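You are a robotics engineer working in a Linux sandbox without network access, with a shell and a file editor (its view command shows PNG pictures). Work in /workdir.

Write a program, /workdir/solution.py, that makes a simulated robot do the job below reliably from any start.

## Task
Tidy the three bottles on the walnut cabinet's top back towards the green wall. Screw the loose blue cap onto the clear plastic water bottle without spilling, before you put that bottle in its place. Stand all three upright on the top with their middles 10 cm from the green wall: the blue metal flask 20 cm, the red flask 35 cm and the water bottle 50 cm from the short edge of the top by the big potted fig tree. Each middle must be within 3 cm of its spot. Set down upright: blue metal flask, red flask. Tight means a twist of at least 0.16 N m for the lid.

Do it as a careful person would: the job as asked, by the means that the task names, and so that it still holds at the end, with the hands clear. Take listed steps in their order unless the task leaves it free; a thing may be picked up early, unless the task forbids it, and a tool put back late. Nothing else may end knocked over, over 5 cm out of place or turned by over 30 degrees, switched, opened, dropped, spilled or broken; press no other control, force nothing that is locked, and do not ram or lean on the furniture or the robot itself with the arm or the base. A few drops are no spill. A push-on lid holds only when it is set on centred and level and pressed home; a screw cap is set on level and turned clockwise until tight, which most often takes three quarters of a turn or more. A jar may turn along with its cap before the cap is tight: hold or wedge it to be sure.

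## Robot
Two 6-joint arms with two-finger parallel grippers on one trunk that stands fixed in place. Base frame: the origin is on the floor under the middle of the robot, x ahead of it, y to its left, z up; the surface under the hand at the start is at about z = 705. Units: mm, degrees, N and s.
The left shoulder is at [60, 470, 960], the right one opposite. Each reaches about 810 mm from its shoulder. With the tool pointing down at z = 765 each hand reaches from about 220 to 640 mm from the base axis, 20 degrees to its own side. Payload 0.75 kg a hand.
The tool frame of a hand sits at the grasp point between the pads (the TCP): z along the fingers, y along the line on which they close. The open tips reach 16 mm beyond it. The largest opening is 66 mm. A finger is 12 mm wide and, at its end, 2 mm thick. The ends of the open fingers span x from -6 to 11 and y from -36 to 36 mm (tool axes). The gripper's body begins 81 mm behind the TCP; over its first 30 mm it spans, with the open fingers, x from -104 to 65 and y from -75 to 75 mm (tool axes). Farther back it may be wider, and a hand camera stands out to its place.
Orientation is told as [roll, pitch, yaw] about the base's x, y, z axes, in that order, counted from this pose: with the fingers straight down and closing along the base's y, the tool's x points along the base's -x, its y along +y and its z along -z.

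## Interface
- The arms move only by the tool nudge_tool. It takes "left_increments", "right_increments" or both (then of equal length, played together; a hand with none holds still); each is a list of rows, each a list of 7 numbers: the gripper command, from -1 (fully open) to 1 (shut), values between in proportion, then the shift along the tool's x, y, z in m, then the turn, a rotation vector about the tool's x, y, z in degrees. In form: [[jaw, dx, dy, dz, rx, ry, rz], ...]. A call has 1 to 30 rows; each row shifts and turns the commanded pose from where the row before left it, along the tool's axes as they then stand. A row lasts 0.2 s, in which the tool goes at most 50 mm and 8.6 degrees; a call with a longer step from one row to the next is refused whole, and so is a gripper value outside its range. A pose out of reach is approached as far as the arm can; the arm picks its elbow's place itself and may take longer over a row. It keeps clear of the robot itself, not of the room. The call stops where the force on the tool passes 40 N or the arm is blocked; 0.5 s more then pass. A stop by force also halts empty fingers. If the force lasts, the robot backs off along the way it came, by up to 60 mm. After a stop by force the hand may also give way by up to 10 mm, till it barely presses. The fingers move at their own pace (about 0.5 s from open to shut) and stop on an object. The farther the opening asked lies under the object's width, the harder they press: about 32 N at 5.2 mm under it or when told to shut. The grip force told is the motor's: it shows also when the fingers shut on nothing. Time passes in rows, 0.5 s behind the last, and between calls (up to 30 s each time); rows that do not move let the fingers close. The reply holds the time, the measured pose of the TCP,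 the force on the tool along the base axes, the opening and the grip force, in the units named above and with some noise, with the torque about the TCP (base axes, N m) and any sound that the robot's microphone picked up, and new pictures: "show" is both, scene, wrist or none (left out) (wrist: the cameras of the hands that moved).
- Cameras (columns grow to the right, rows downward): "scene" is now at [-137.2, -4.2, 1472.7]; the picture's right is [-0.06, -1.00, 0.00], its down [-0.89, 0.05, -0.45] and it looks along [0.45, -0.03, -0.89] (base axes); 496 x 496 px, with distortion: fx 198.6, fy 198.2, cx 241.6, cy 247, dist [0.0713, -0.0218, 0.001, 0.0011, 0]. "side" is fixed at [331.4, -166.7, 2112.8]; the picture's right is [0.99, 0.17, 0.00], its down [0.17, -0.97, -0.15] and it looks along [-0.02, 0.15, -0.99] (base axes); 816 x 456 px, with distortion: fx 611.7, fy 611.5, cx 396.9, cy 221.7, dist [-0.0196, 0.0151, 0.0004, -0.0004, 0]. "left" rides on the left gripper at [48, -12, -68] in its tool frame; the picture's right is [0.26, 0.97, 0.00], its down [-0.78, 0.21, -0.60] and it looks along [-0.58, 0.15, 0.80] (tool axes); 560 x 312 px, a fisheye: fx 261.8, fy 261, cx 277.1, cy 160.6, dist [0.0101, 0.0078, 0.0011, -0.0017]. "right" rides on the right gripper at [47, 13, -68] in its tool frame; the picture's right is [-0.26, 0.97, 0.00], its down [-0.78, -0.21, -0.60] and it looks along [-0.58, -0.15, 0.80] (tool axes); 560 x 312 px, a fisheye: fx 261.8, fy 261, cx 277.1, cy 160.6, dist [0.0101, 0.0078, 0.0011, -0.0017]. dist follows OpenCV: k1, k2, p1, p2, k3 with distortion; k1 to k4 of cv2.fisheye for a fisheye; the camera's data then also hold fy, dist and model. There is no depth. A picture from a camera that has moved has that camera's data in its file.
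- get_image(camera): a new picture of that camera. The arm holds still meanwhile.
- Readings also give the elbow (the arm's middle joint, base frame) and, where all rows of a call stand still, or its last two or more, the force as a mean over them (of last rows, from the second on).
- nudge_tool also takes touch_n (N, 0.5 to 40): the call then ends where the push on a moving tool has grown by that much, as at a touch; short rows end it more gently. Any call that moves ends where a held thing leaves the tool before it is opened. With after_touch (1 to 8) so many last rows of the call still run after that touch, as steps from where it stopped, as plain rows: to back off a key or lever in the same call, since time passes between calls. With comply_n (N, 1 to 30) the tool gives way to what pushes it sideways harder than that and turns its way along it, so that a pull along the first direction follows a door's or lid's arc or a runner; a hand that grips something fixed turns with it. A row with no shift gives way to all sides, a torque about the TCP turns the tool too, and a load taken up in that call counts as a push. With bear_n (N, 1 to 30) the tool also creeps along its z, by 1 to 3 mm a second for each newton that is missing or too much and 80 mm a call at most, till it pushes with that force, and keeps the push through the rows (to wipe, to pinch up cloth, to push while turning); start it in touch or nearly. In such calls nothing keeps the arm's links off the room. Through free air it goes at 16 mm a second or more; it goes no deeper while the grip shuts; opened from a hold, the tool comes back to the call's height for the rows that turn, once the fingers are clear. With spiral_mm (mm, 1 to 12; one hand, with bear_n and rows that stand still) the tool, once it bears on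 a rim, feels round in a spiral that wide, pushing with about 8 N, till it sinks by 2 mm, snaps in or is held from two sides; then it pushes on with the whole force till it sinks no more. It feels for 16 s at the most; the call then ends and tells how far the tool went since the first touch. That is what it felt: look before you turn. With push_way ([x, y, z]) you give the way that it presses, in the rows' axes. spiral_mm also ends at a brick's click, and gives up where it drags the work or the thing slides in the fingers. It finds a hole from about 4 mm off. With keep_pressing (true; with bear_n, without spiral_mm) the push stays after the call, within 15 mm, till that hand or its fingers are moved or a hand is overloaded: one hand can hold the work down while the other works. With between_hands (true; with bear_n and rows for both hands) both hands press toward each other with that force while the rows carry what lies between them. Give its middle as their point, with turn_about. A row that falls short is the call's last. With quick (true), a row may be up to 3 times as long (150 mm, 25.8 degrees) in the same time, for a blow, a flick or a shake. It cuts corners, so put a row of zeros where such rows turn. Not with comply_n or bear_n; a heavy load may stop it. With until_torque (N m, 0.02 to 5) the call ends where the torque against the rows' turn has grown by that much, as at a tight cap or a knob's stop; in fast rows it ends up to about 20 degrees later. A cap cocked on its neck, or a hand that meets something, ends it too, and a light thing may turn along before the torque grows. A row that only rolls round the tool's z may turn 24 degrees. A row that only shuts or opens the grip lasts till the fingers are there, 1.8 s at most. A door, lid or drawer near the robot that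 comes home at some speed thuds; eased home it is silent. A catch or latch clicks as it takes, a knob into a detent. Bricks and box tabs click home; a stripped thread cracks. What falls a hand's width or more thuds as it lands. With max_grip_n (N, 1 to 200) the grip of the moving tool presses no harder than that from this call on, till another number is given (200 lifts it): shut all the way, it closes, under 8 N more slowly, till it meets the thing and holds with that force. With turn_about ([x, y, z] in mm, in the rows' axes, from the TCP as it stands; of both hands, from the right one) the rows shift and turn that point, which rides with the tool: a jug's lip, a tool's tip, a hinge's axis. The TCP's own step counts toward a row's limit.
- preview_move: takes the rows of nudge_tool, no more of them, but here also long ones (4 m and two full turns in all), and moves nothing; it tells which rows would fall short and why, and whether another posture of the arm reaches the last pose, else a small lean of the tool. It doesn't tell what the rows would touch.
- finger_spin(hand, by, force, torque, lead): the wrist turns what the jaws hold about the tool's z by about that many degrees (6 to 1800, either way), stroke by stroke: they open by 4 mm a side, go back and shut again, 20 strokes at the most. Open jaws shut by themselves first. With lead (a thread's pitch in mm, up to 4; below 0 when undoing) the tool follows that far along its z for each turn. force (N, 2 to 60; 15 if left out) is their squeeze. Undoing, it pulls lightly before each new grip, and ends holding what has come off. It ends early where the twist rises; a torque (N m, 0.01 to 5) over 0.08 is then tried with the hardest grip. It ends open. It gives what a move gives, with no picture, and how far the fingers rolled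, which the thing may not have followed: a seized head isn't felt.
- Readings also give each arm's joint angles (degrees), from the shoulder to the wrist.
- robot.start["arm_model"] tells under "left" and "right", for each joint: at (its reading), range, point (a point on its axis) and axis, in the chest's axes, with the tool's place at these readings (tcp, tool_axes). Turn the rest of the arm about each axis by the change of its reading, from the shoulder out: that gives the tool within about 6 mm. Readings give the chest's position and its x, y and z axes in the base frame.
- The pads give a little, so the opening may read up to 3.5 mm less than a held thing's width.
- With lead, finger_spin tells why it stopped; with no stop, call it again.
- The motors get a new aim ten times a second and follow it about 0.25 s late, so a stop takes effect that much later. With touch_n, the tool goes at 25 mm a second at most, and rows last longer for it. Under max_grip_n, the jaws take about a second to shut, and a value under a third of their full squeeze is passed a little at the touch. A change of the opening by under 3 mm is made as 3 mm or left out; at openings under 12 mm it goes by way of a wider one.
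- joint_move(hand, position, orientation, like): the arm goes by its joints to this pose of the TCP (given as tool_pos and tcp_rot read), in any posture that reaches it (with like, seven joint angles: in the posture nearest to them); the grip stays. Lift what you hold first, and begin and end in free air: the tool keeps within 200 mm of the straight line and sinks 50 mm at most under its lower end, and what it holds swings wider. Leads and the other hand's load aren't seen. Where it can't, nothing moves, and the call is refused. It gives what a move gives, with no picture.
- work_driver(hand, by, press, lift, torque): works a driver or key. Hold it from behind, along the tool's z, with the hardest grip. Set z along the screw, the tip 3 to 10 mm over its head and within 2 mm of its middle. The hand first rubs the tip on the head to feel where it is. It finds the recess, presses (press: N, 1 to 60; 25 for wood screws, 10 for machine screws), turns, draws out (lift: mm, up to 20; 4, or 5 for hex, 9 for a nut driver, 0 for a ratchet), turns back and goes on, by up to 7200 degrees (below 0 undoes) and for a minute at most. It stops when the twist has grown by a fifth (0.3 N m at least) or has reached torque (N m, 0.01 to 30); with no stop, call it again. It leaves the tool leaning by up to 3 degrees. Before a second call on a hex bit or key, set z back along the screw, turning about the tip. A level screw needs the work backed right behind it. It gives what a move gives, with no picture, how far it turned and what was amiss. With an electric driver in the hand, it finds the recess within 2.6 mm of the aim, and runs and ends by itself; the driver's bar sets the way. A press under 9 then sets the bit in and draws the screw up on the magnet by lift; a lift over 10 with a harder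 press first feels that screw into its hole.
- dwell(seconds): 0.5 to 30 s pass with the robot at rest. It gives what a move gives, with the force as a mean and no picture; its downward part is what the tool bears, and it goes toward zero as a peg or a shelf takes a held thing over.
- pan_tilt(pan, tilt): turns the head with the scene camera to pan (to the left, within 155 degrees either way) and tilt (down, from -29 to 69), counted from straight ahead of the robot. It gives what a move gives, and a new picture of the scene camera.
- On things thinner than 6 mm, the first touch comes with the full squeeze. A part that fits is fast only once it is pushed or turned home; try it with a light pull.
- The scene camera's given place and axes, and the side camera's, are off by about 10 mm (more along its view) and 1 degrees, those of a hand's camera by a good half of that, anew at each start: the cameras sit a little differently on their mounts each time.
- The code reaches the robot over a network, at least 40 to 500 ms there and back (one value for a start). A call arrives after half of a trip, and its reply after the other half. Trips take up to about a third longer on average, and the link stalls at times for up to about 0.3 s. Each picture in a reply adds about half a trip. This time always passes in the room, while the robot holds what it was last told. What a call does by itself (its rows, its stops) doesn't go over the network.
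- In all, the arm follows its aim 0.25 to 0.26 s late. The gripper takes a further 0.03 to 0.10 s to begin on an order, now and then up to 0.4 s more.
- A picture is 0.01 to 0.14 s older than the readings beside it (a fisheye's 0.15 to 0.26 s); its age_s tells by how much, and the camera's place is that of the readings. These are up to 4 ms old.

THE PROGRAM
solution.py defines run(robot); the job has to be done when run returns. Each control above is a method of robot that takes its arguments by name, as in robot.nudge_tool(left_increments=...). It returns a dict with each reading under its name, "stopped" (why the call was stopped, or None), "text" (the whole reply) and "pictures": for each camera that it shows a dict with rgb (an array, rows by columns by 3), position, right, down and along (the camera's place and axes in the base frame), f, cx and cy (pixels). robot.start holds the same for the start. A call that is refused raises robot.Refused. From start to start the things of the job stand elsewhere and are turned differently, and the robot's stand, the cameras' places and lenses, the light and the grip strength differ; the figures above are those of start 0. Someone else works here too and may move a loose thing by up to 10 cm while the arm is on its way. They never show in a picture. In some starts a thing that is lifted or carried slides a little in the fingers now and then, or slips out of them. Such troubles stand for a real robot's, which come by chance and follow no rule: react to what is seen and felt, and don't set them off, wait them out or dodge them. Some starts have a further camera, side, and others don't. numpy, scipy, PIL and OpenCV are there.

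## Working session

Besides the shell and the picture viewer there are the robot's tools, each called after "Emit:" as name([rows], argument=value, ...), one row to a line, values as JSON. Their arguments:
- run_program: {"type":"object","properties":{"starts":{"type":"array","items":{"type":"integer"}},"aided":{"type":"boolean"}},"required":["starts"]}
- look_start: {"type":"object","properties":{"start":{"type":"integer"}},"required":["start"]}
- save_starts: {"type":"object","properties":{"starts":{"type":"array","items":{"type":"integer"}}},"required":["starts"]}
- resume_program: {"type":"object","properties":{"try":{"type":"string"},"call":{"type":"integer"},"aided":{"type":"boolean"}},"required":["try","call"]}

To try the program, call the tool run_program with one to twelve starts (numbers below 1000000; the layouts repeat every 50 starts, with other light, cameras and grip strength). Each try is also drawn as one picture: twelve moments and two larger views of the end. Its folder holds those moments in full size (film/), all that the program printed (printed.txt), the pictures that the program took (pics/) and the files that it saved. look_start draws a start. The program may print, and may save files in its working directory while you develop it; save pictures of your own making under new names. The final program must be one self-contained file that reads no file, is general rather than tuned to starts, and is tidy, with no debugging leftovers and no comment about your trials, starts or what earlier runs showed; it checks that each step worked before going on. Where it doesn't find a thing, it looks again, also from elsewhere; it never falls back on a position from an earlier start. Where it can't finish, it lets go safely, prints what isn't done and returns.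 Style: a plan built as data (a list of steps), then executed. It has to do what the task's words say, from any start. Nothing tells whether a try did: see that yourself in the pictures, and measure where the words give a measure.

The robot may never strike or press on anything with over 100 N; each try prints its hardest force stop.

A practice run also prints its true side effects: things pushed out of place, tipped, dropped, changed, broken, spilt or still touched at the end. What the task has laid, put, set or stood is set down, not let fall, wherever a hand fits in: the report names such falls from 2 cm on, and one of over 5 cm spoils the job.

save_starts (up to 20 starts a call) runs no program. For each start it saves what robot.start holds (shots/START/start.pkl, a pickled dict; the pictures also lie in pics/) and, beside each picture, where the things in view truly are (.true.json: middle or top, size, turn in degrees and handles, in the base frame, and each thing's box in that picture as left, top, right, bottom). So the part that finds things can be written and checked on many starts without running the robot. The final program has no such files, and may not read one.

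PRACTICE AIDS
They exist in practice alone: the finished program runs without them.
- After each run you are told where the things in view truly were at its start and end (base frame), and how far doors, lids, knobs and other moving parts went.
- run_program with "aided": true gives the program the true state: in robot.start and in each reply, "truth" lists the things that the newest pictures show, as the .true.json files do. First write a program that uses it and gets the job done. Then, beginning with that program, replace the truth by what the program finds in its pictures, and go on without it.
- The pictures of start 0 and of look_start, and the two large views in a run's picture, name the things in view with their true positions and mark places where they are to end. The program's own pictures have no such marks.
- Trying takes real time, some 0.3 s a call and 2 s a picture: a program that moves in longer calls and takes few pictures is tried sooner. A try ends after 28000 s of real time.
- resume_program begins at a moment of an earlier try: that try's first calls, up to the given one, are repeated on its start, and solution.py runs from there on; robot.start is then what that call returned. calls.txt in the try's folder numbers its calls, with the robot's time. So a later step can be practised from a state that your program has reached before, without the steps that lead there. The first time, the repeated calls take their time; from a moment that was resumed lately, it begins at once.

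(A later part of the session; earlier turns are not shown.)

View /tmp/m.png

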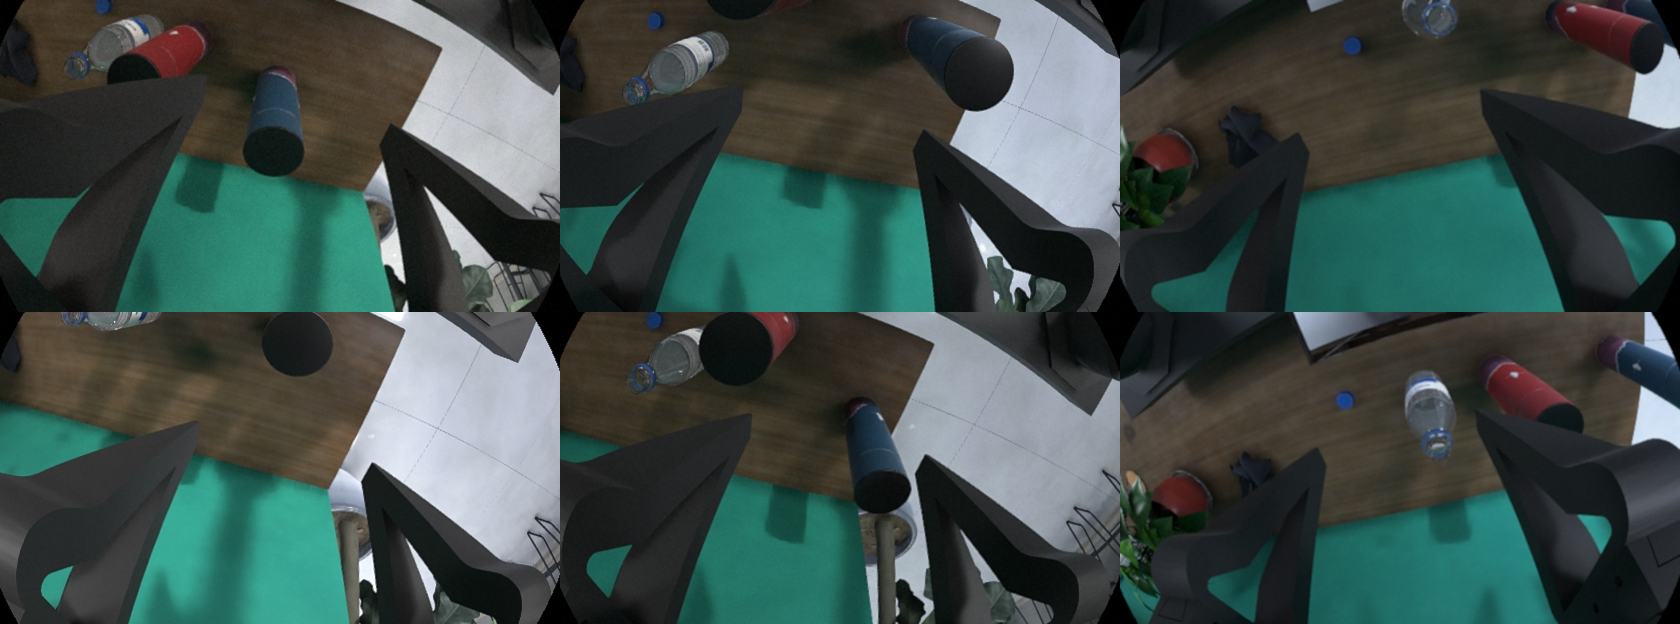

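```bash
mkdir -p /workdir/dev && cd /workdir && cat > dev/base.py <<'E'
import os, sys, math, time, pickle
import numpy as np, cv2
from scipy.spatial.transform import Rotation as Rot
np.set_printoptions(precision=1, suppress=True, linewidth=200)
R0 = np.diag([-1., 1., -1.])
def rpy2R(rpy): return Rot.from_euler('xyz', rpy, degrees=True).as_matrix() @ R0
def R2rpy(R): return Rot.from_matrix(R @ R0).as_euler('xyz', degrees=True)
def rv(v): return Rot.from_rotvec(np.asarray(v, float), degrees=True).as_matrix()
def logR(R): return Rot.from_matrix(R).as_rotvec(degrees=True)
def axes(z, x):
    z = np.asarray(z, float); z = z / np.linalg.norm(z)
    x = np.asarray(x, float); x = x - z * (x @ z); x /= np.linalg.norm(x)
    return np.column_stack([x, np.cross(z, x), z])
def pose(r, h): return np.array(r[h + '_tool_pos'], float), rpy2R(r[h + '_tcp_rot'])
class Dev:
    def __init__(s, robot):
        s.r = robot; s.last = robot.start; s.log = [('start', {}, robot.start)]
        s.cmd = {h: pose(robot.start, h) for h in ('left', 'right')}
        s.jaw = {'left': -1., 'right': -1.}
    def call(s, name, **k):
        r = getattr(s.r, name)(**k); s.log.append((name, k, r))
        if 'left_tool_pos' in r: s.last = r
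        return r
    def rows(s, h, p, R, jaw=None, step=25., turn=8., n=None, frm=None):
        p0, Ra = frm or s.cmd[h]
        if jaw is not None: s.jaw[h] = jaw
        w = logR(Ra.T @ R)
        n = n or max(1, int(np.ceil(max(np.linalg.norm(p - p0) / step, np.linalg.norm(w) / turn))))
        out = []
        for i in range(n):
            Ri = Ra @ rv(w * i / n)
            out.append([float(s.jaw[h]), *map(float, Ri.T @ (p - p0) / n / 1000), *map(float, w / n)])
        return out
    def move(s, h, p, R, jaw=None, step=25., turn=8., n=None, hold=0, **k):
        p = np.asarray(p, float)
        rows = s.rows(h, p, R, jaw, step, turn, n) + [[float(s.jaw[h]), 0, 0, 0, 0, 0, 0]] * hold
        for i in range(0, len(rows), 30):
            r = s.call('nudge_tool', **{h + '_increments': rows[i:i + 30]}, **k)
            if r['stopped']: print('STOPPED', r['stopped']); break
        s.cmd[h] = (p, R)
        return r
    def show(s, h, tag=''):
        r = s.last; p, R = pose(r, h)
        print(tag, h, 't', r['t'], 'p', p, 'dp', p - s.cmd[h][0], 'dR', logR(R @ s.cmd[h][1].T), 'F', r[h + '_force'], 'M', r[h + '_moment'], 'open', r[h + '_opening'], r[h + '_finger_force'], 'q', r[h + '_joint angles'])
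    def save(s, name='log.pkl'):
        pickle.dump([(a, b, dict(c)) for a, b, c in s.log], open(name, 'wb'))
E
cat > dev/e1.py <<'E'
def run(robot):
    print(os.getcwd(), os.listdir('.'), os.path.exists('/workdir/dev/base.py'))
    print([a for a in dir(robot) if not a.startswith('_')])
    d = Dev(robot)
    print(robot.start.get('truth'))
    h = 'left'
    p, R = d.cmd[h]
    r = d.move(h, p + [0, 0, 0], R, n=2); d.show(h); print(r['text']); print(r.keys())
    r = d.move(h, p + [0, 100, 0], R); d.show(h)
    r = d.move(h, p + [0, 100, 0], R, n=2); d.show(h)
    r = d.move(h, p + [0, 100, 0], R, n=2); d.show(h)
    for k in range(5):
        r = d.move(h, p + [0, 100, -2*(k+1)], R, n=1); d.show(h)
    for k in range(5):
        r = d.move(h, p + [2*(k+1), 100, -10], R, n=1); d.show(h)
    r = d.move(h, p + [0, 0, 0], R); d.show(h)
    r = d.call('preview_move', left_increments=[[-1, 0, 0, 0.1, 0, 0, 0], [-1, -0.6, 0, 0, 0, 0, 0]]); print(r)
    r = d.call('pan_tilt', pan=0, tilt=50); print(r['text'])
    r = d.call('get_image', camera='left'); print(r['text'], r.keys())
    h = 'right'
    r = d.call('joint_move', hand=h, position=[350, -330, 900], orientation=list(map(float, R2rpy(axes([0.0, 1, -0.3], [0, 0, -1]))))); print(r['text'])
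    r = d.call('get_image', camera='right')
    r = d.call('get_image', camera='scene')
    r = d.call('get_image', camera='side')
    d.save()
E
cat > mk.sh <<'E'
#!/bin/bash
cd /workdir; cat dev/base.py "$@" > solution.py
E
chmod +x mk.sh; ./mk.sh dev/e1.py
```

```text
(no output)
```

Emit:
run_program(starts=[0], aided=true)

```text
start 0: the program ran to its end; ended at 18 s after 22 calls; force stops 0; side effects: none; picture: runs/003_start0/film.png
truly, at the start (base frame, mm): vacuum flask middle [388.0, 123.0, 806.0], turned 4.0 degrees; narrow walnut top top [410.0, 69.0, 705.0], turned -90.0 degrees; vacuum flask middle [342.0, -34.0, 806.0], turned 63.0 degrees; water bottle middle [340.0, -124.0, 811.0], turned -90.0 degrees; flask cap middle [388.0, 123.0, 906.0], turned 4.0 degrees; flask cap middle [342.0, -34.0, 906.0], turned 63.0 degrees; lid middle [300.0, -222.0, 711.0], turned -90.0 degrees; dark cloth middle [404.0, -503.0, 721.0], its own corners [[384.0, -483.0, 706.0], [333.0, -540.0, 721.0], [461.0, -610.0, 706.0], [463.0, -463.0, 706.0]], 37% lying open
truly, at the end (base frame, mm): vacuum flask middle [388.0, 123.0, 806.0], turned 4.0 degrees; narrow walnut top top [410.0, 69.0, 705.0], turned -90.0 degrees; vacuum flask middle [342.0, -34.0, 806.0], turned 63.0 degrees; water bottle middle [340.0, -124.0, 811.0], turned -90.0 degrees; flask cap middle [388.0, 123.0, 906.0], turned 4.0 degrees; lid middle [300.0, -222.0, 711.0], turned -90.0 degrees; flask cap middle [342.0, -34.0, 906.0], turned 63.0 degrees; dark cloth middle [404.0, -503.0, 721.0], its own corners [[384.0, -483.0, 706.0], [333.0, -540.0, 721.0], [461.0, -610.0, 706.0], [463.0, -463.0, 706.0]], 37% lying open; pothos in a red pot middle [362.0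, -761.0, 884.0], turned -90.0 degrees
e': [653.0, 364.0], 'yaw': -90.0}, {'name': 'vacuum flask', 'centre': [342.0, -34.0, 806.0], 'size': [66.0, 66.0, 203.0], 'yaw': 63.0, 'tilt': 0, 'foot_top_z': [705.0, 908.0]}, {'name': 'water bottle', 'centre': [340.0, -124.0, 811.0], 'size': [64.0, 64.0, 213.0], 'yaw': -90.0, 'tilt': 0, 'foot_top_z': [705.0, 918.0]}, {'name': 'flask cap', 'centre': [388.0, 123.0, 906.0], 'size': [66.0, 66.0, 41.0], 'yaw': 4.0, 'tilt': 0, 'foot_top_z': [885.0, 926.0]}, {'name': 'flask cap', 'centre': [342.0, -34.0, 906.0], 'size': [66.0, 66.0, 41.0], 'yaw': 63.0, 'tilt': 0, 'foot_top_z': [885.0, 926.0]}, {'name': 'lid', 'centre': [300.0, -222.0, 711.0], 'size': [32.0, 32.0, 13.0], 'yaw': -90.0, 'tilt': 0, 'foot_top_z': [705.0, 718.0]}, {'name': 'dark cloth', 'centre': [404.0, -503.0, 721.0], 'corners': [[501.0, -462.0, 710.0], [366.0, -441.0, 706.0], [333.0, -540.0, 721.0], [461.0, -610.0, 706.0]], 'top_z': 754.0, 'own_corners': [[384.0, -483.0, 706.0], [333.0, -540.0, 721.0], [461.0, -610.0, 706.0], [463.0, -463.0, 706.0]], 'lies_open': 0.37}], 'pictures': {}}
t: 14.8
left_tool_pos: [269.5, 109.9, 1090.9]
left_tcp_rot: [0.1, 0.2, -0.1]
left_force: [-7.1, 13.1, -9.1]
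left_moment: [-0.37, -0.22, -0.03]
left_opening: 65.9
left_finger_force: 0.0
left_joint angles: [59.7, 12.2, 0.0, 68.2, 0.2, 99.8, 59.6]
left_elbow: [121.2, 365.0, 1241.1]
right_tool_pos: [398.1, -245.3, 1024.3]
right_tcp_rot: [-0.5, 0.4, 0.1]
right_force: [0.6, 0.5, 0.7]
right_moment: [0.09, -0.02, 0.01]
right_opening: 65.9
right_finger_force: 0.0
right_joint angles: [33.7, 9.6, 0.0, 84.5, -0.2, 86.5, 33.5]
right_elbow: [151.0, -410.1, 1246.0]
chest position: [0.1, 0.0, 960.0]
chest axes: [[1.0, 0.0, 0.0], [0.0, 1.0, 0.0], [0.0, 0.0, 1.0]]
head pan, tilt: [0.0, 50.1]
taken dict_keys(['stopped', 'text', 'taken', 'truth', 'pictures'])
t: 18.1
left_tool_pos: [269.5, 109.5, 1091.2]
left_tcp_rot: [0.0, 0.2, -0.2]
left_force: [-5.1, 11.5, -6.1]
left_moment: [-0.34, -0.19, -0.06]
left_opening: 65.9
left_finger_force: 0.2
left_joint angles: [59.7, 12.2, 0.0, 68.1, 0.2, 99.9, 59.6]
left_elbow: [121.2, 365.0, 1241.1]
right_tool_pos: [350.2, -329.5, 899.8]
right_tcp_rot: [0.4, -73.2, 90.2]
right_force: [5.7, -1.1, 4.7]
right_moment: [0.25, 0.11, 0.28]
right_opening: 65.9
right_finger_force: 0.0
right_joint angles: [-9.9, 19.6, 0.0, 132.6, 73.0, 79.9, -152.2]
right_elbow: [214.0, -497.0, 1222.8]
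chest position: [0.1, 0.0, 960.0]
chest axes: [[1.0, 0.0, 0.0], [0.0, 1.0, 0.0], [0.0, 0.0, 1.0]]
head pan, tilt: [0.0, 50.0]
```

```bash
cd /workdir; ls -R runs/003_start0 | head -40; cut -c1-330 runs/003_start0/printed.txt | grep -v '^right_\|^chest\|^head\|^left_' | head -40; cat runs/003_start0/calls.txt | cut -c1-200 | head -8
```

```text
runs/003_start0:
calls.txt
film
film.png
log.pkl
pics
printed.txt
solution.py

runs/003_start0/film:
00_0s.png
01_0s.png
02_5s.png
03_5s.png
04_10s.png
05_10s.png
06_15s.png
07_15s.png
08_18s.png
09_18s.png
10_18s.png
11_18s.png

runs/003_start0/pics:
000_left.json
000_left.png
000_right.json
000_right.png
000_scene.json
000_scene.png
000_side.json
000_side.png
019_scene.json
019_scene.png
020_left.json
020_left.png
022_right.json
022_right.png
023_scene.json
023_scene.png
/workdir/runs/003_start0 ['.link', 'solution.py', 'printed.txt', 'pics'] True
['Refused', 'start']
[{'name': 'vacuum flask', 'centre': [388.0, 123.0, 806.0], 'size': [66.0, 66.0, 203.0], 'yaw': 4.0, 'tilt': 0, 'foot_top_z': [705.0, 908.0]}, {'name': 'narrow walnut top', 'top': [410.0, 69.0, 705.0], 'size': [653.0, 364.0], 'yaw': -90.0}, {'name': 'vacuum flask', 'centre': [342.0, -34.0, 806.0], 'size': [66.0, 66.0, 203.0], 'ya
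 left t 1.0 p [ 269.5  108.1 1088.2] dp [0.1 0.1 0. ] dR [-0.1  0.1  0.1] F [-2.5, 2.7, -2.8] M [-0.09, -0.15, 0.04] open 65.9 0.1 q [59.9, 12.8, 0.0, 67.9, 0.1, 100.0, 59.8]
t: 1.0
left joints allow a turn about the tool's z of: [230.0, -110.0]
dict_keys(['stopped', 'text', 't', 'left_tool_pos', 'left_tcp_rot', 'left_force', 'left_mean force', 'left_moment', 'left_opening', 'left_finger_force', 'left_joint angles', 'left_elbow', 'right_tool_pos', 'right_tcp_rot', 'right_force', 'right_mean force', 'right_moment', 'right_opening', 'right_finger_force', 'right_joint angl
 left t 2.4 p [ 270.2  206.5 1084. ] dp [ 0.8 -1.5 -4.2] dR [0.5 0.7 0.1] F [8.0, -10.5, 6.2] M [0.38, 0.2, 0.02] open 65.9 0.0 q [51.4, -3.2, 0.0, 89.2, 0.2, 95.5, 51.3]
 left t 3.4 p [ 270.1  207.5 1083.2] dp [ 0.7 -0.5 -5. ] dR [0.5 0.8 0.1] F [8.2, -10.9, 6.6] M [0.43, 0.22, 0.04] open 65.9 0.1 q [51.3, -3.3, 0.0, 89.4, 0.2, 95.4, 51.2]
 left t 4.3 p [ 270.1  207.6 1083.1] dp [ 0.7 -0.4 -5.1] dR [0.5 0.8 0.1] F [8.3, -11.1, 5.3] M [0.43, 0.15, 0.04] open 65.9 0.1 q [51.2, -3.3, 0.0, 89.5, 0.2, 95.4, 51.2]
 left t 5.1 p [ 270.3  207.5 1082.7] dp [ 0.9 -0.5 -3.5] dR [0.5 0.7 0.1] F [7.1, -11.2, 6.0] M [0.39, 0.2, 0.03] open 65.9 0.0 q [51.2, -3.3, 0.0, 89.6, 0.2, 95.2, 51.2]
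 left t 5.9 p [ 270.7  207.2 1079.9] dp [ 1.3 -0.8 -4.3] dR [0.4 0.7 0.1] F [7.4, -11.6, 6.6] M [0.38, 0.2, 0.03] open 65.9 0.0 q [51.2, -3.3, 0.0, 90.1, 0.2, 94.7, 51.1]
 left t 6.7 p [ 270.5  207.7 1078.2] dp [ 1.1 -0.3 -4. ] dR [0.4 0.7 0.1] F [8.1, -10.9, 6.3] M [0.39, 0.24, 0.02] open 65.9 0.1 q [51.2, -3.4, 0.0, 90.5, 0.2, 94.3, 51.1]
 left t 7.4 p [ 270.4  208.2 1076.3] dp [ 1.   0.2 -3.9] dR [0.5 0.8 0.1] F [8.9, -11.6, 6.8] M [0.39, 0.25, 0.02] open 65.9 0.2 q [51.1, -3.4, 0.0, 91.0, 0.2, 94.0, 51.1]
 left t 8.2 p [ 270.5  207.9 1074.1] dp [ 1.1 -0.1 -4.1] dR [0.4 0.7 0.1] F [7.7, -10.4, 7.2] M [0.39, 0.22, 0.03] open 65.9 0.0 q [51.1, -3.5, 0.0, 91.4, 0.2, 93.5, 51.1]
 left t 8.9 p [ 271.1  208.3 1073.8] dp [-0.3  0.3 -4.4] dR [0.4 0.7 0.1] F [7.3, -9.0, 5.2] M [0.41, 0.22, 0.02] open 65.9 0.1 q [51.0, -3.5, 0.0, 91.4, 0.2, 93.4, 50.9]
 left t 9.7 p [ 272.7  209.8 1074.1] dp [-0.7  1.8 -4.1] dR [0.4 0.7 0.1] F [-2.8, 1.2, -6.0] M [0.05, -0.02, 0.08] open 65.9 0.1 q [50.7, -3.5, 0.0, 91.4, 0.2, 93.4, 50.6]
 left t 10.5 p [ 274.4  209.  1076.3] dp [-1.   1.  -1.9] dR [0.  0.4 0.1] F [-5.7, 5.5, -7.0] M [-0.04, -0.15, 0.03] open 65.9 0.1 q [50.5, -3.5, 0.0, 91.0, 0.2, 93.4, 50.4]
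 left t 11.2 p [ 275.1  209.4 1076.7] dp [-2.3  1.4 -1.5] dR [0.  0.4 0.1] F [-5.1, 5.7, -7.0] M [-0.12, -0.23, 0.03] open 65.9 0.1 q [50.3, -3.5, 0.0, 90.9, 0.2, 93.5, 50.3]
 left t 12.0 p [ 277.5  209.3 1079.4] dp [-1.9  1.3  1.2] dR [-0.4  0.1  0.1] F [-7.6, 7.7, -8.2] M [-0.32, -0.36, 0.06] open 65.9 0.1 q [50.1, -3.5, 0.0, 90.4, 0.2, 93.5, 50.0]
 left t 13.6 p [ 269.4  110.7 1090.5] dp [0.  2.7 2.3] dR [-0.5  0.   0. ] F [-7.2, 12.4, -9.2] M [-0.36, -0.26, -0.02] open 65.9 0.1 q [59.7, 12.1, 0.0, 68.4, 0.2, 99.7, 59.5]
{'stopped': None, 'text': 'left hand would fall short: row 2 (row 2: the arm is stretched; short by 380.0 mm and 0.0 degrees; no clear posture reaches the last pose from here)', 'left hand would fall short': 'row 2 (row 2: the arm is stretched; short by 380.0 mm and 0.0 degrees; no clear posture reaches the last pose from here)'
t: 14.8
taken dict_keys(['stopped', 'text', 'taken', 'truth', 'pictures'])
t: 18.1
1 1.0 s nudge_tool
2 2.4 s nudge_tool
3 3.4 s nudge_tool
4 4.3 s nudge_tool
5 5.1 s nudge_tool
6 5.9 s nudge_tool
7 6.7 s nudge_tool
8 7.4 s nudge_tool
```

View /workdir/runs/003_start0/film.png

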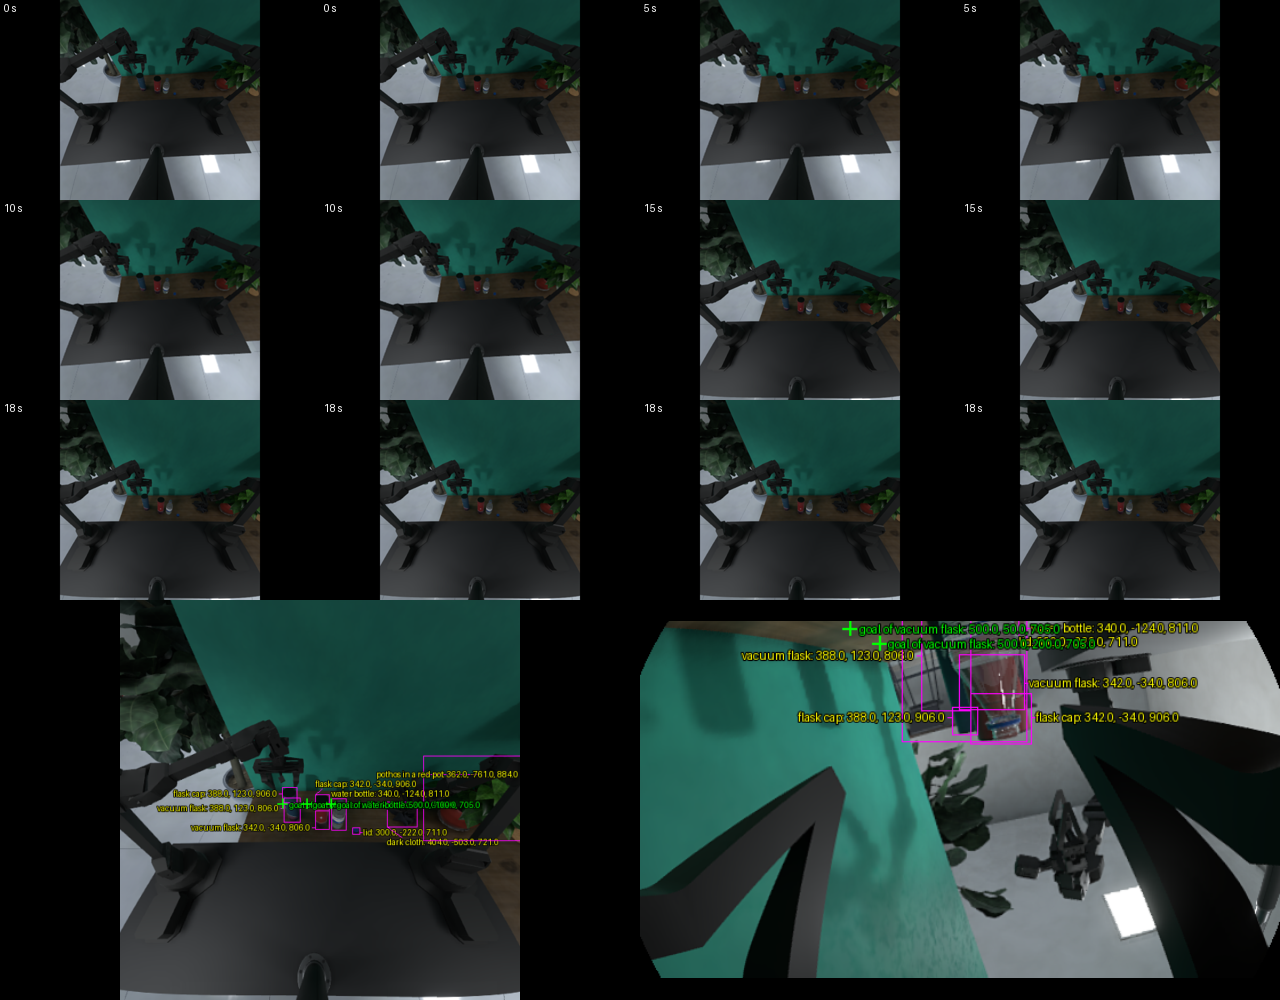

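```bash
cd /workdir && cat > dev/kin.py <<'E'
class Arm:
    J = [0, 1, 3, 4, 5, 6]
    def __init__(s, start, h):
        m = start['arm_model'][h]; c = np.array(start['chest position'], float)
        s.at = np.array(m['at'])[s.J]; s.rng = np.array(m['range'])[s.J]
        s.pt = np.array(m['point'])[s.J] + c
        s.ax = np.array(m['axis'], float)[s.J]; s.ax /= np.linalg.norm(s.ax, axis=1)[:, None]
        s.tcp = np.array(m['tcp']) + c
        s.R = Rot.from_matrix(np.array(m['tool_axes']).T).as_matrix()
    def chain(s, q):
        R = np.eye(3); t = np.zeros(3); P = []; A = []
        for i in range(6):
            P.append(R @ s.pt[i] + t); A.append(R @ s.ax[i])
            Ri = rv(s.ax[i] * (q[i] - s.at[i]))
            t = R @ (s.pt[i] - Ri @ s.pt[i]) + t; R = R @ Ri
        return R @ s.tcp + t, R @ s.R, np.array(P), np.array(A)
    def fk(s, q): return s.chain(q)[:2]
    def ik(s, p, R, q):
        q = np.array(q, float)
        for _ in range(60):
            pp, RR, P, A = s.chain(q)
            e = np.r_[p - pp, np.radians(logR(R @ RR.T)) * 200]
            if np.linalg.norm(e) < 0.05: break
            Jm = np.vstack([np.cross(A, pp - P).T, A.T * 200])
            dq = np.degrees(Jm.T @ np.linalg.solve(Jm @ Jm.T + 25 * np.eye(6), e))
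            dq *= min(1, 15 / np.abs(dq).max())
            q = np.clip(q + dq, s.rng[:, 0], s.rng[:, 1])
        return q, np.linalg.norm(e)
def q6(r, h): return np.array(r[h + '_joint angles'])[Arm.J]
def aim(az, pitch, roll=0):
    """tool z at azimuth az, pitch below horizontal; roll 0: camera below / toward the robot"""
    a, p = np.radians([az, pitch])
    z = np.array([np.cos(a) * np.cos(p), np.sin(a) * np.cos(p), -np.sin(p)])
    x = np.array([-np.cos(a) * np.sin(p), -np.sin(a) * np.sin(p), -np.cos(p)])
    return np.column_stack([x, np.cross(z, x), z]) @ rv([0, 0, roll])
def thing(r, name, near=None):
    c = [t for t in r['truth'] if t['name'] == name]
    if near is not None: c.sort(key=lambda t: np.linalg.norm(np.array(t['centre'][:2]) - near[:2]))
    return c[0] if c else None
E
cat > mk.sh <<'E'
#!/bin/bash
cd /workdir; cat dev/base.py dev/kin.py "$@" > solution.py
E
cat > dev/e2.py <<'E'
def run(robot):
    d = Dev(robot)
    h = 'right'
    def pic(h, tag):
        r = d.call('get_image', camera=h); d.show(h, tag + ' #%d' % (len(d.log) - 1))
    lid = np.array(thing(robot.start, 'lid')['centre']); b = np.array(thing(robot.start, 'water bottle')['centre'])
    d.move('left', [300, 330, 1100], aim(-30, 90))
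    R = aim(45, 90)
    d.move(h, [b[0], b[1], 1000], R); pic(h, 'above bottle')
    d.move(h, [b[0], b[1], 955], R); pic(h, 'above bottle')
    for j in (-0.5, 0, 0.5, 1):
        d.move(h, [b[0], b[1], 955], R, jaw=j, hold=3); pic(h, 'jaw %s' % j)
    d.move(h, [b[0], b[1], 1000], R, jaw=-1)
    R = aim(45, 40)
    d.move(h, [b[0] - 60, b[1] - 60, 1000], R)
    d.move(h, [b[0] - 60, b[1] - 60, 950], R); pic(h, 'side bottle')
    d.move(h, [b[0] - 50, b[1] - 50, 900], R); pic(h, 'side bottle')
    h = 'left'
    f = np.array([388, 123.])
    R = aim(-45, 40)
    d.move(h, [f[0] - 80, f[1] + 80, 1000], R); pic(h, 'side flask')
    d.move(h, [f[0] - 80, f[1] + 80, 900], R); pic(h, 'side flask')
    R = aim(-60, 55)
    d.move(h, [f[0] - 55, f[1] + 90, 830], R); pic(h, 'side flask')
    d.call('get_image', camera='side')
    d.save()
E
./mk.sh dev/e2.py
```

```text
(no output)
```

Emit:
run_program(starts=[0], aided=true)

```text
start 0: the program ran to its end; ended at 23 s after 26 calls; force stops 0; side effects: none; picture: runs/004_start0/film.png
truly, at the start (base frame, mm): vacuum flask middle [388.0, 123.0, 806.0], turned 4.0 degrees; narrow walnut top top [410.0, 69.0, 705.0], turned -90.0 degrees; vacuum flask middle [342.0, -34.0, 806.0], turned 63.0 degrees; water bottle middle [340.0, -124.0, 811.0], turned -90.0 degrees; flask cap middle [388.0, 123.0, 906.0], turned 4.0 degrees; flask cap middle [342.0, -34.0, 906.0], turned 63.0 degrees; lid middle [300.0, -222.0, 711.0], turned -90.0 degrees; dark cloth middle [404.0, -503.0, 721.0], its own corners [[384.0, -483.0, 706.0], [333.0, -540.0, 721.0], [461.0, -610.0, 706.0], [463.0, -463.0, 706.0]], 37% lying open
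truly, at the end (base frame, mm): vacuum flask middle [388.0, 123.0, 806.0], turned 4.0 degrees; narrow walnut top top [410.0, 69.0, 705.0], turned -90.0 degrees; vacuum flask middle [342.0, -34.0, 806.0], turned 63.0 degrees; water bottle middle [340.0, -124.0, 811.0], turned -90.0 degrees; flask cap middle [388.0, 123.0, 906.0], turned 4.0 degrees; flask cap middle [342.0, -34.0, 906.0], turned 63.0 degrees; lid middle [300.0, -222.0, 711.0], turned -90.0 degrees; dark cloth middle [404.0, -503.0, 721.0], its own corners [[384.0, -483.0, 706.0], [333.0, -540.0, 721.0], [461.0, -610.0, 706.0], [463.0, -463.0, 706.0]], 37% lying open
above bottle #3 right t 4.2 p [ 337.  -127.  1001.3] dp [-3.  -3.   1.3] dR [-0.3 -0.1 -0.6] F [-10.8, -14.0, -4.6] M [-0.34, 0.37, -0.02] open 65.9 0.1 q [51.2, 16.6, 0.0, 79.1, -0.3, 84.5, 6.8]
above bottle #5 right t 5.3 p [ 339.7 -123.7  962.6] dp [-0.3  0.3  7.6] dR [ 0.5 -0.8 -0.3] F [2.9, 3.2, 6.8] M [-0.23, 0.32, -0.08] open 65.9 0.1 q [51.2, 18.0, 0.0, 84.4, -0.3, 76.8, 6.6]
jaw -0.5 #7 right t 6.9 p [ 339.5 -123.6  959.7] dp [-0.5  0.4  4.7] dR [ 0.2 -0.6  0.1] F [-4.8, -5.4, 0.8] M [0.31, -0.26, -0.03] open 50.0 0.0 q [51.2, 18.3, 0.0, 84.5, -0.3, 76.7, 6.2]
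jaw 0 #9 right t 8.6 p [ 339.5 -123.8  959.4] dp [-0.5  0.2  4.4] dR [ 0.1 -0.6  0.1] F [0.4, 1.4, 5.6] M [-0.27, 0.34, -0.02] open 32.9 0.1 q [51.2, 18.3, 0.0, 84.6, -0.3, 76.6, 6.2]
jaw 0.5 #11 right t 10.6 p [ 339.6 -123.8  958.9] dp [-0.4  0.2  3.9] dR [ 0.1 -0.6  0.1] F [-0.1, -0.5, 3.3] M [-0.07, 0.21, -0.02] open 17.0 0.1 q [51.2, 18.4, 0.0, 84.6, -0.4, 76.6, 6.2]
jaw 1 #13 right t 12.3 p [ 339.6 -123.9  958.6] dp [-0.4  0.1  3.6] dR [ 0.1 -0.6  0.1] F [0.3, -0.4, 1.5] M [-0.05, 0.15, 0.01] open 0.0 24.9 q [51.2, 18.4, 0.0, 84.6, -0.4, 76.6, 6.2]
side bottle #17 right t 16.6 p [ 282.4 -182.8  958.6] dp [2.4 1.2 8.6] dR [ 1.  -0.9 -0.7] F [0.4, 2.5, 2.0] M [-0.2, -0.17, -0.35] open 65.9 0.1 q [58.1, -16.8, 0.0, 143.8, -76.7, 11.0, 85.2]
side bottle #19 right t 17.9 p [ 290.6 -170.9  908.4] dp [0.6 3.1 8.4] dR [ 0.8 -0.6  0.2] F [2.6, 1.3, 5.8] M [-0.15, 0.38, 0.12] open 65.9 0.0 q [57.3, -5.3, 0.0, 145.3, -137.7, 13.9, 146.3]
side flask #21 left t 19.9 p [ 309.3  205.  1005.3] dp [1.3 2.  5.3] dR [-0.7  0.1  0.5] F [1.3, 0.6, 5.3] M [0.18, 0.18, 0.06] open 65.9 0.1 q [48.0, -22.9, 0.0, 137.8, -8.9, 14.9, 11.2]
side flask #23 left t 21.5 p [308.4 202.5 954.2] dp [ 0.4 -0.5 54.2] dR [-0.8  0.1 -0.5] F [-1.9, -3.3, 4.3] M [0.4, 0.13, 0.25] open 65.9 0.1 q [47.9, -16.3, 0.0, 143.8, -38.0, 2.5, 40.0]
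side flask #25 left t 22.4 p [309.2 203.4 951.5] dp [-23.8  -9.6 121.5] dR [-12.4  -9.   14.3] F [-3.0, -3.4, 5.1] M [0.38, 0.15, 0.25] open 65.9 0.1 q [47.7, -15.7, 0.0, 144.0, -42.5, 2.0, 44.0]
```

```bash
cd /workdir; cat > dev/mont.py <<'E'
import sys
from PIL import Image, ImageDraw
def mont(files, cols=3, out='/tmp/m.png', scale=1.0, gamma=None):
    ims=[Image.open(f).convert('RGB') for f in files]
    if gamma: ims=[i.point(lambda v:int(255*(v/255)**gamma)) for i in ims]
    ims=[i.resize((int(i.width*scale),int(i.height*scale)),Image.LANCZOS) for i in ims]
    w=max(i.width for i in ims);h=max(i.height for i in ims)
    W=Image.new('RGB',(w*cols,h*((len(ims)+cols-1)//cols)))
    for k,im in enumerate(ims):
        ImageDraw.Draw(im).text((3,3),files[k].split('/')[-1],fill=(255,255,0))
        W.paste(im,((k%cols)*w,(k//cols)*h))
    W.save(out)
if __name__=='__main__':
    mont(sys.argv[3:],int(sys.argv[1]),scale=float(sys.argv[2]),gamma=0.75)
E
ls runs/004_start0/pics | grep png | tr '\n' ' '; python3 - <<'E'
import pickle
L=pickle.load(open('/workdir/runs/004_start0/log.pkl','rb'))
for i in (22,24): print(L[i][2]['text'][-600:]); print()
E
cd runs/004_start0/pics; python3 /workdir/dev/mont.py 3 1 $(ls *.png | grep -v '^000' | grep -v side | sed -n '1p;2p;4p;6p;7p;8p;9p;10p')
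```

```text
000_left.png 000_right.png 000_scene.png 000_side.png 003_right.png 006_right.png 008_right.png 010_right.png 013_right.png 015_right.png 020_right.png 022_right.png 024_left.png 026_left.png 029_left.png 030_side.png roached as far as the arm can: row 3 (row 3: the arm can't take that pose from this posture; short by 22.0 mm and 0.0 degrees)
right_tool_pos: [290.2, -171.4, 907.1]
right_tcp_rot: [-0.3, -50.9, 45.6]
right_force: [0.9, 0.1, 4.5]
right_moment: [-0.14, 0.36, 0.11]
right_opening: 65.9
right_finger_force: 0.1
right_joint angles: [57.3, -5.1, 0.0, 145.5, -138.2, 14.1, 146.5]
right_elbow: [77.9, -442.1, 1264.0]
left joints allow a turn about the tool's z of: [270.0, -120.0]
chest position: [0.1, 0.0, 960.0]
chest axes: [[1.0, 0.0, 0.0], [0.0, 1.0, 0.0], [0.0, 0.0, 1.0]]
head pan, tilt: [-3.5, 63.0]

proached as far as the arm can: row 1 (row 1: the arm can't take that pose from this posture; short by 22.0 mm and 6.0 degrees)
right_tool_pos: [290.2, -171.6, 906.9]
right_tcp_rot: [-0.3, -50.9, 45.6]
right_force: [1.0, 1.3, 4.5]
right_moment: [-0.14, 0.33, 0.1]
right_opening: 65.9
right_finger_force: 0.1
right_joint angles: [57.3, -5.1, 0.0, 145.5, -138.2, 14.1, 146.5]
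right_elbow: [77.9, -442.1, 1264.0]
left joints allow a turn about the tool's z of: [270.0, -150.0]
chest position: [0.1, 0.0, 960.0]
chest axes: [[1.0, 0.0, 0.0], [0.0, 1.0, 0.0], [0.0, 0.0, 1.0]]
head pan, tilt: [-3.5, 63.0]
```

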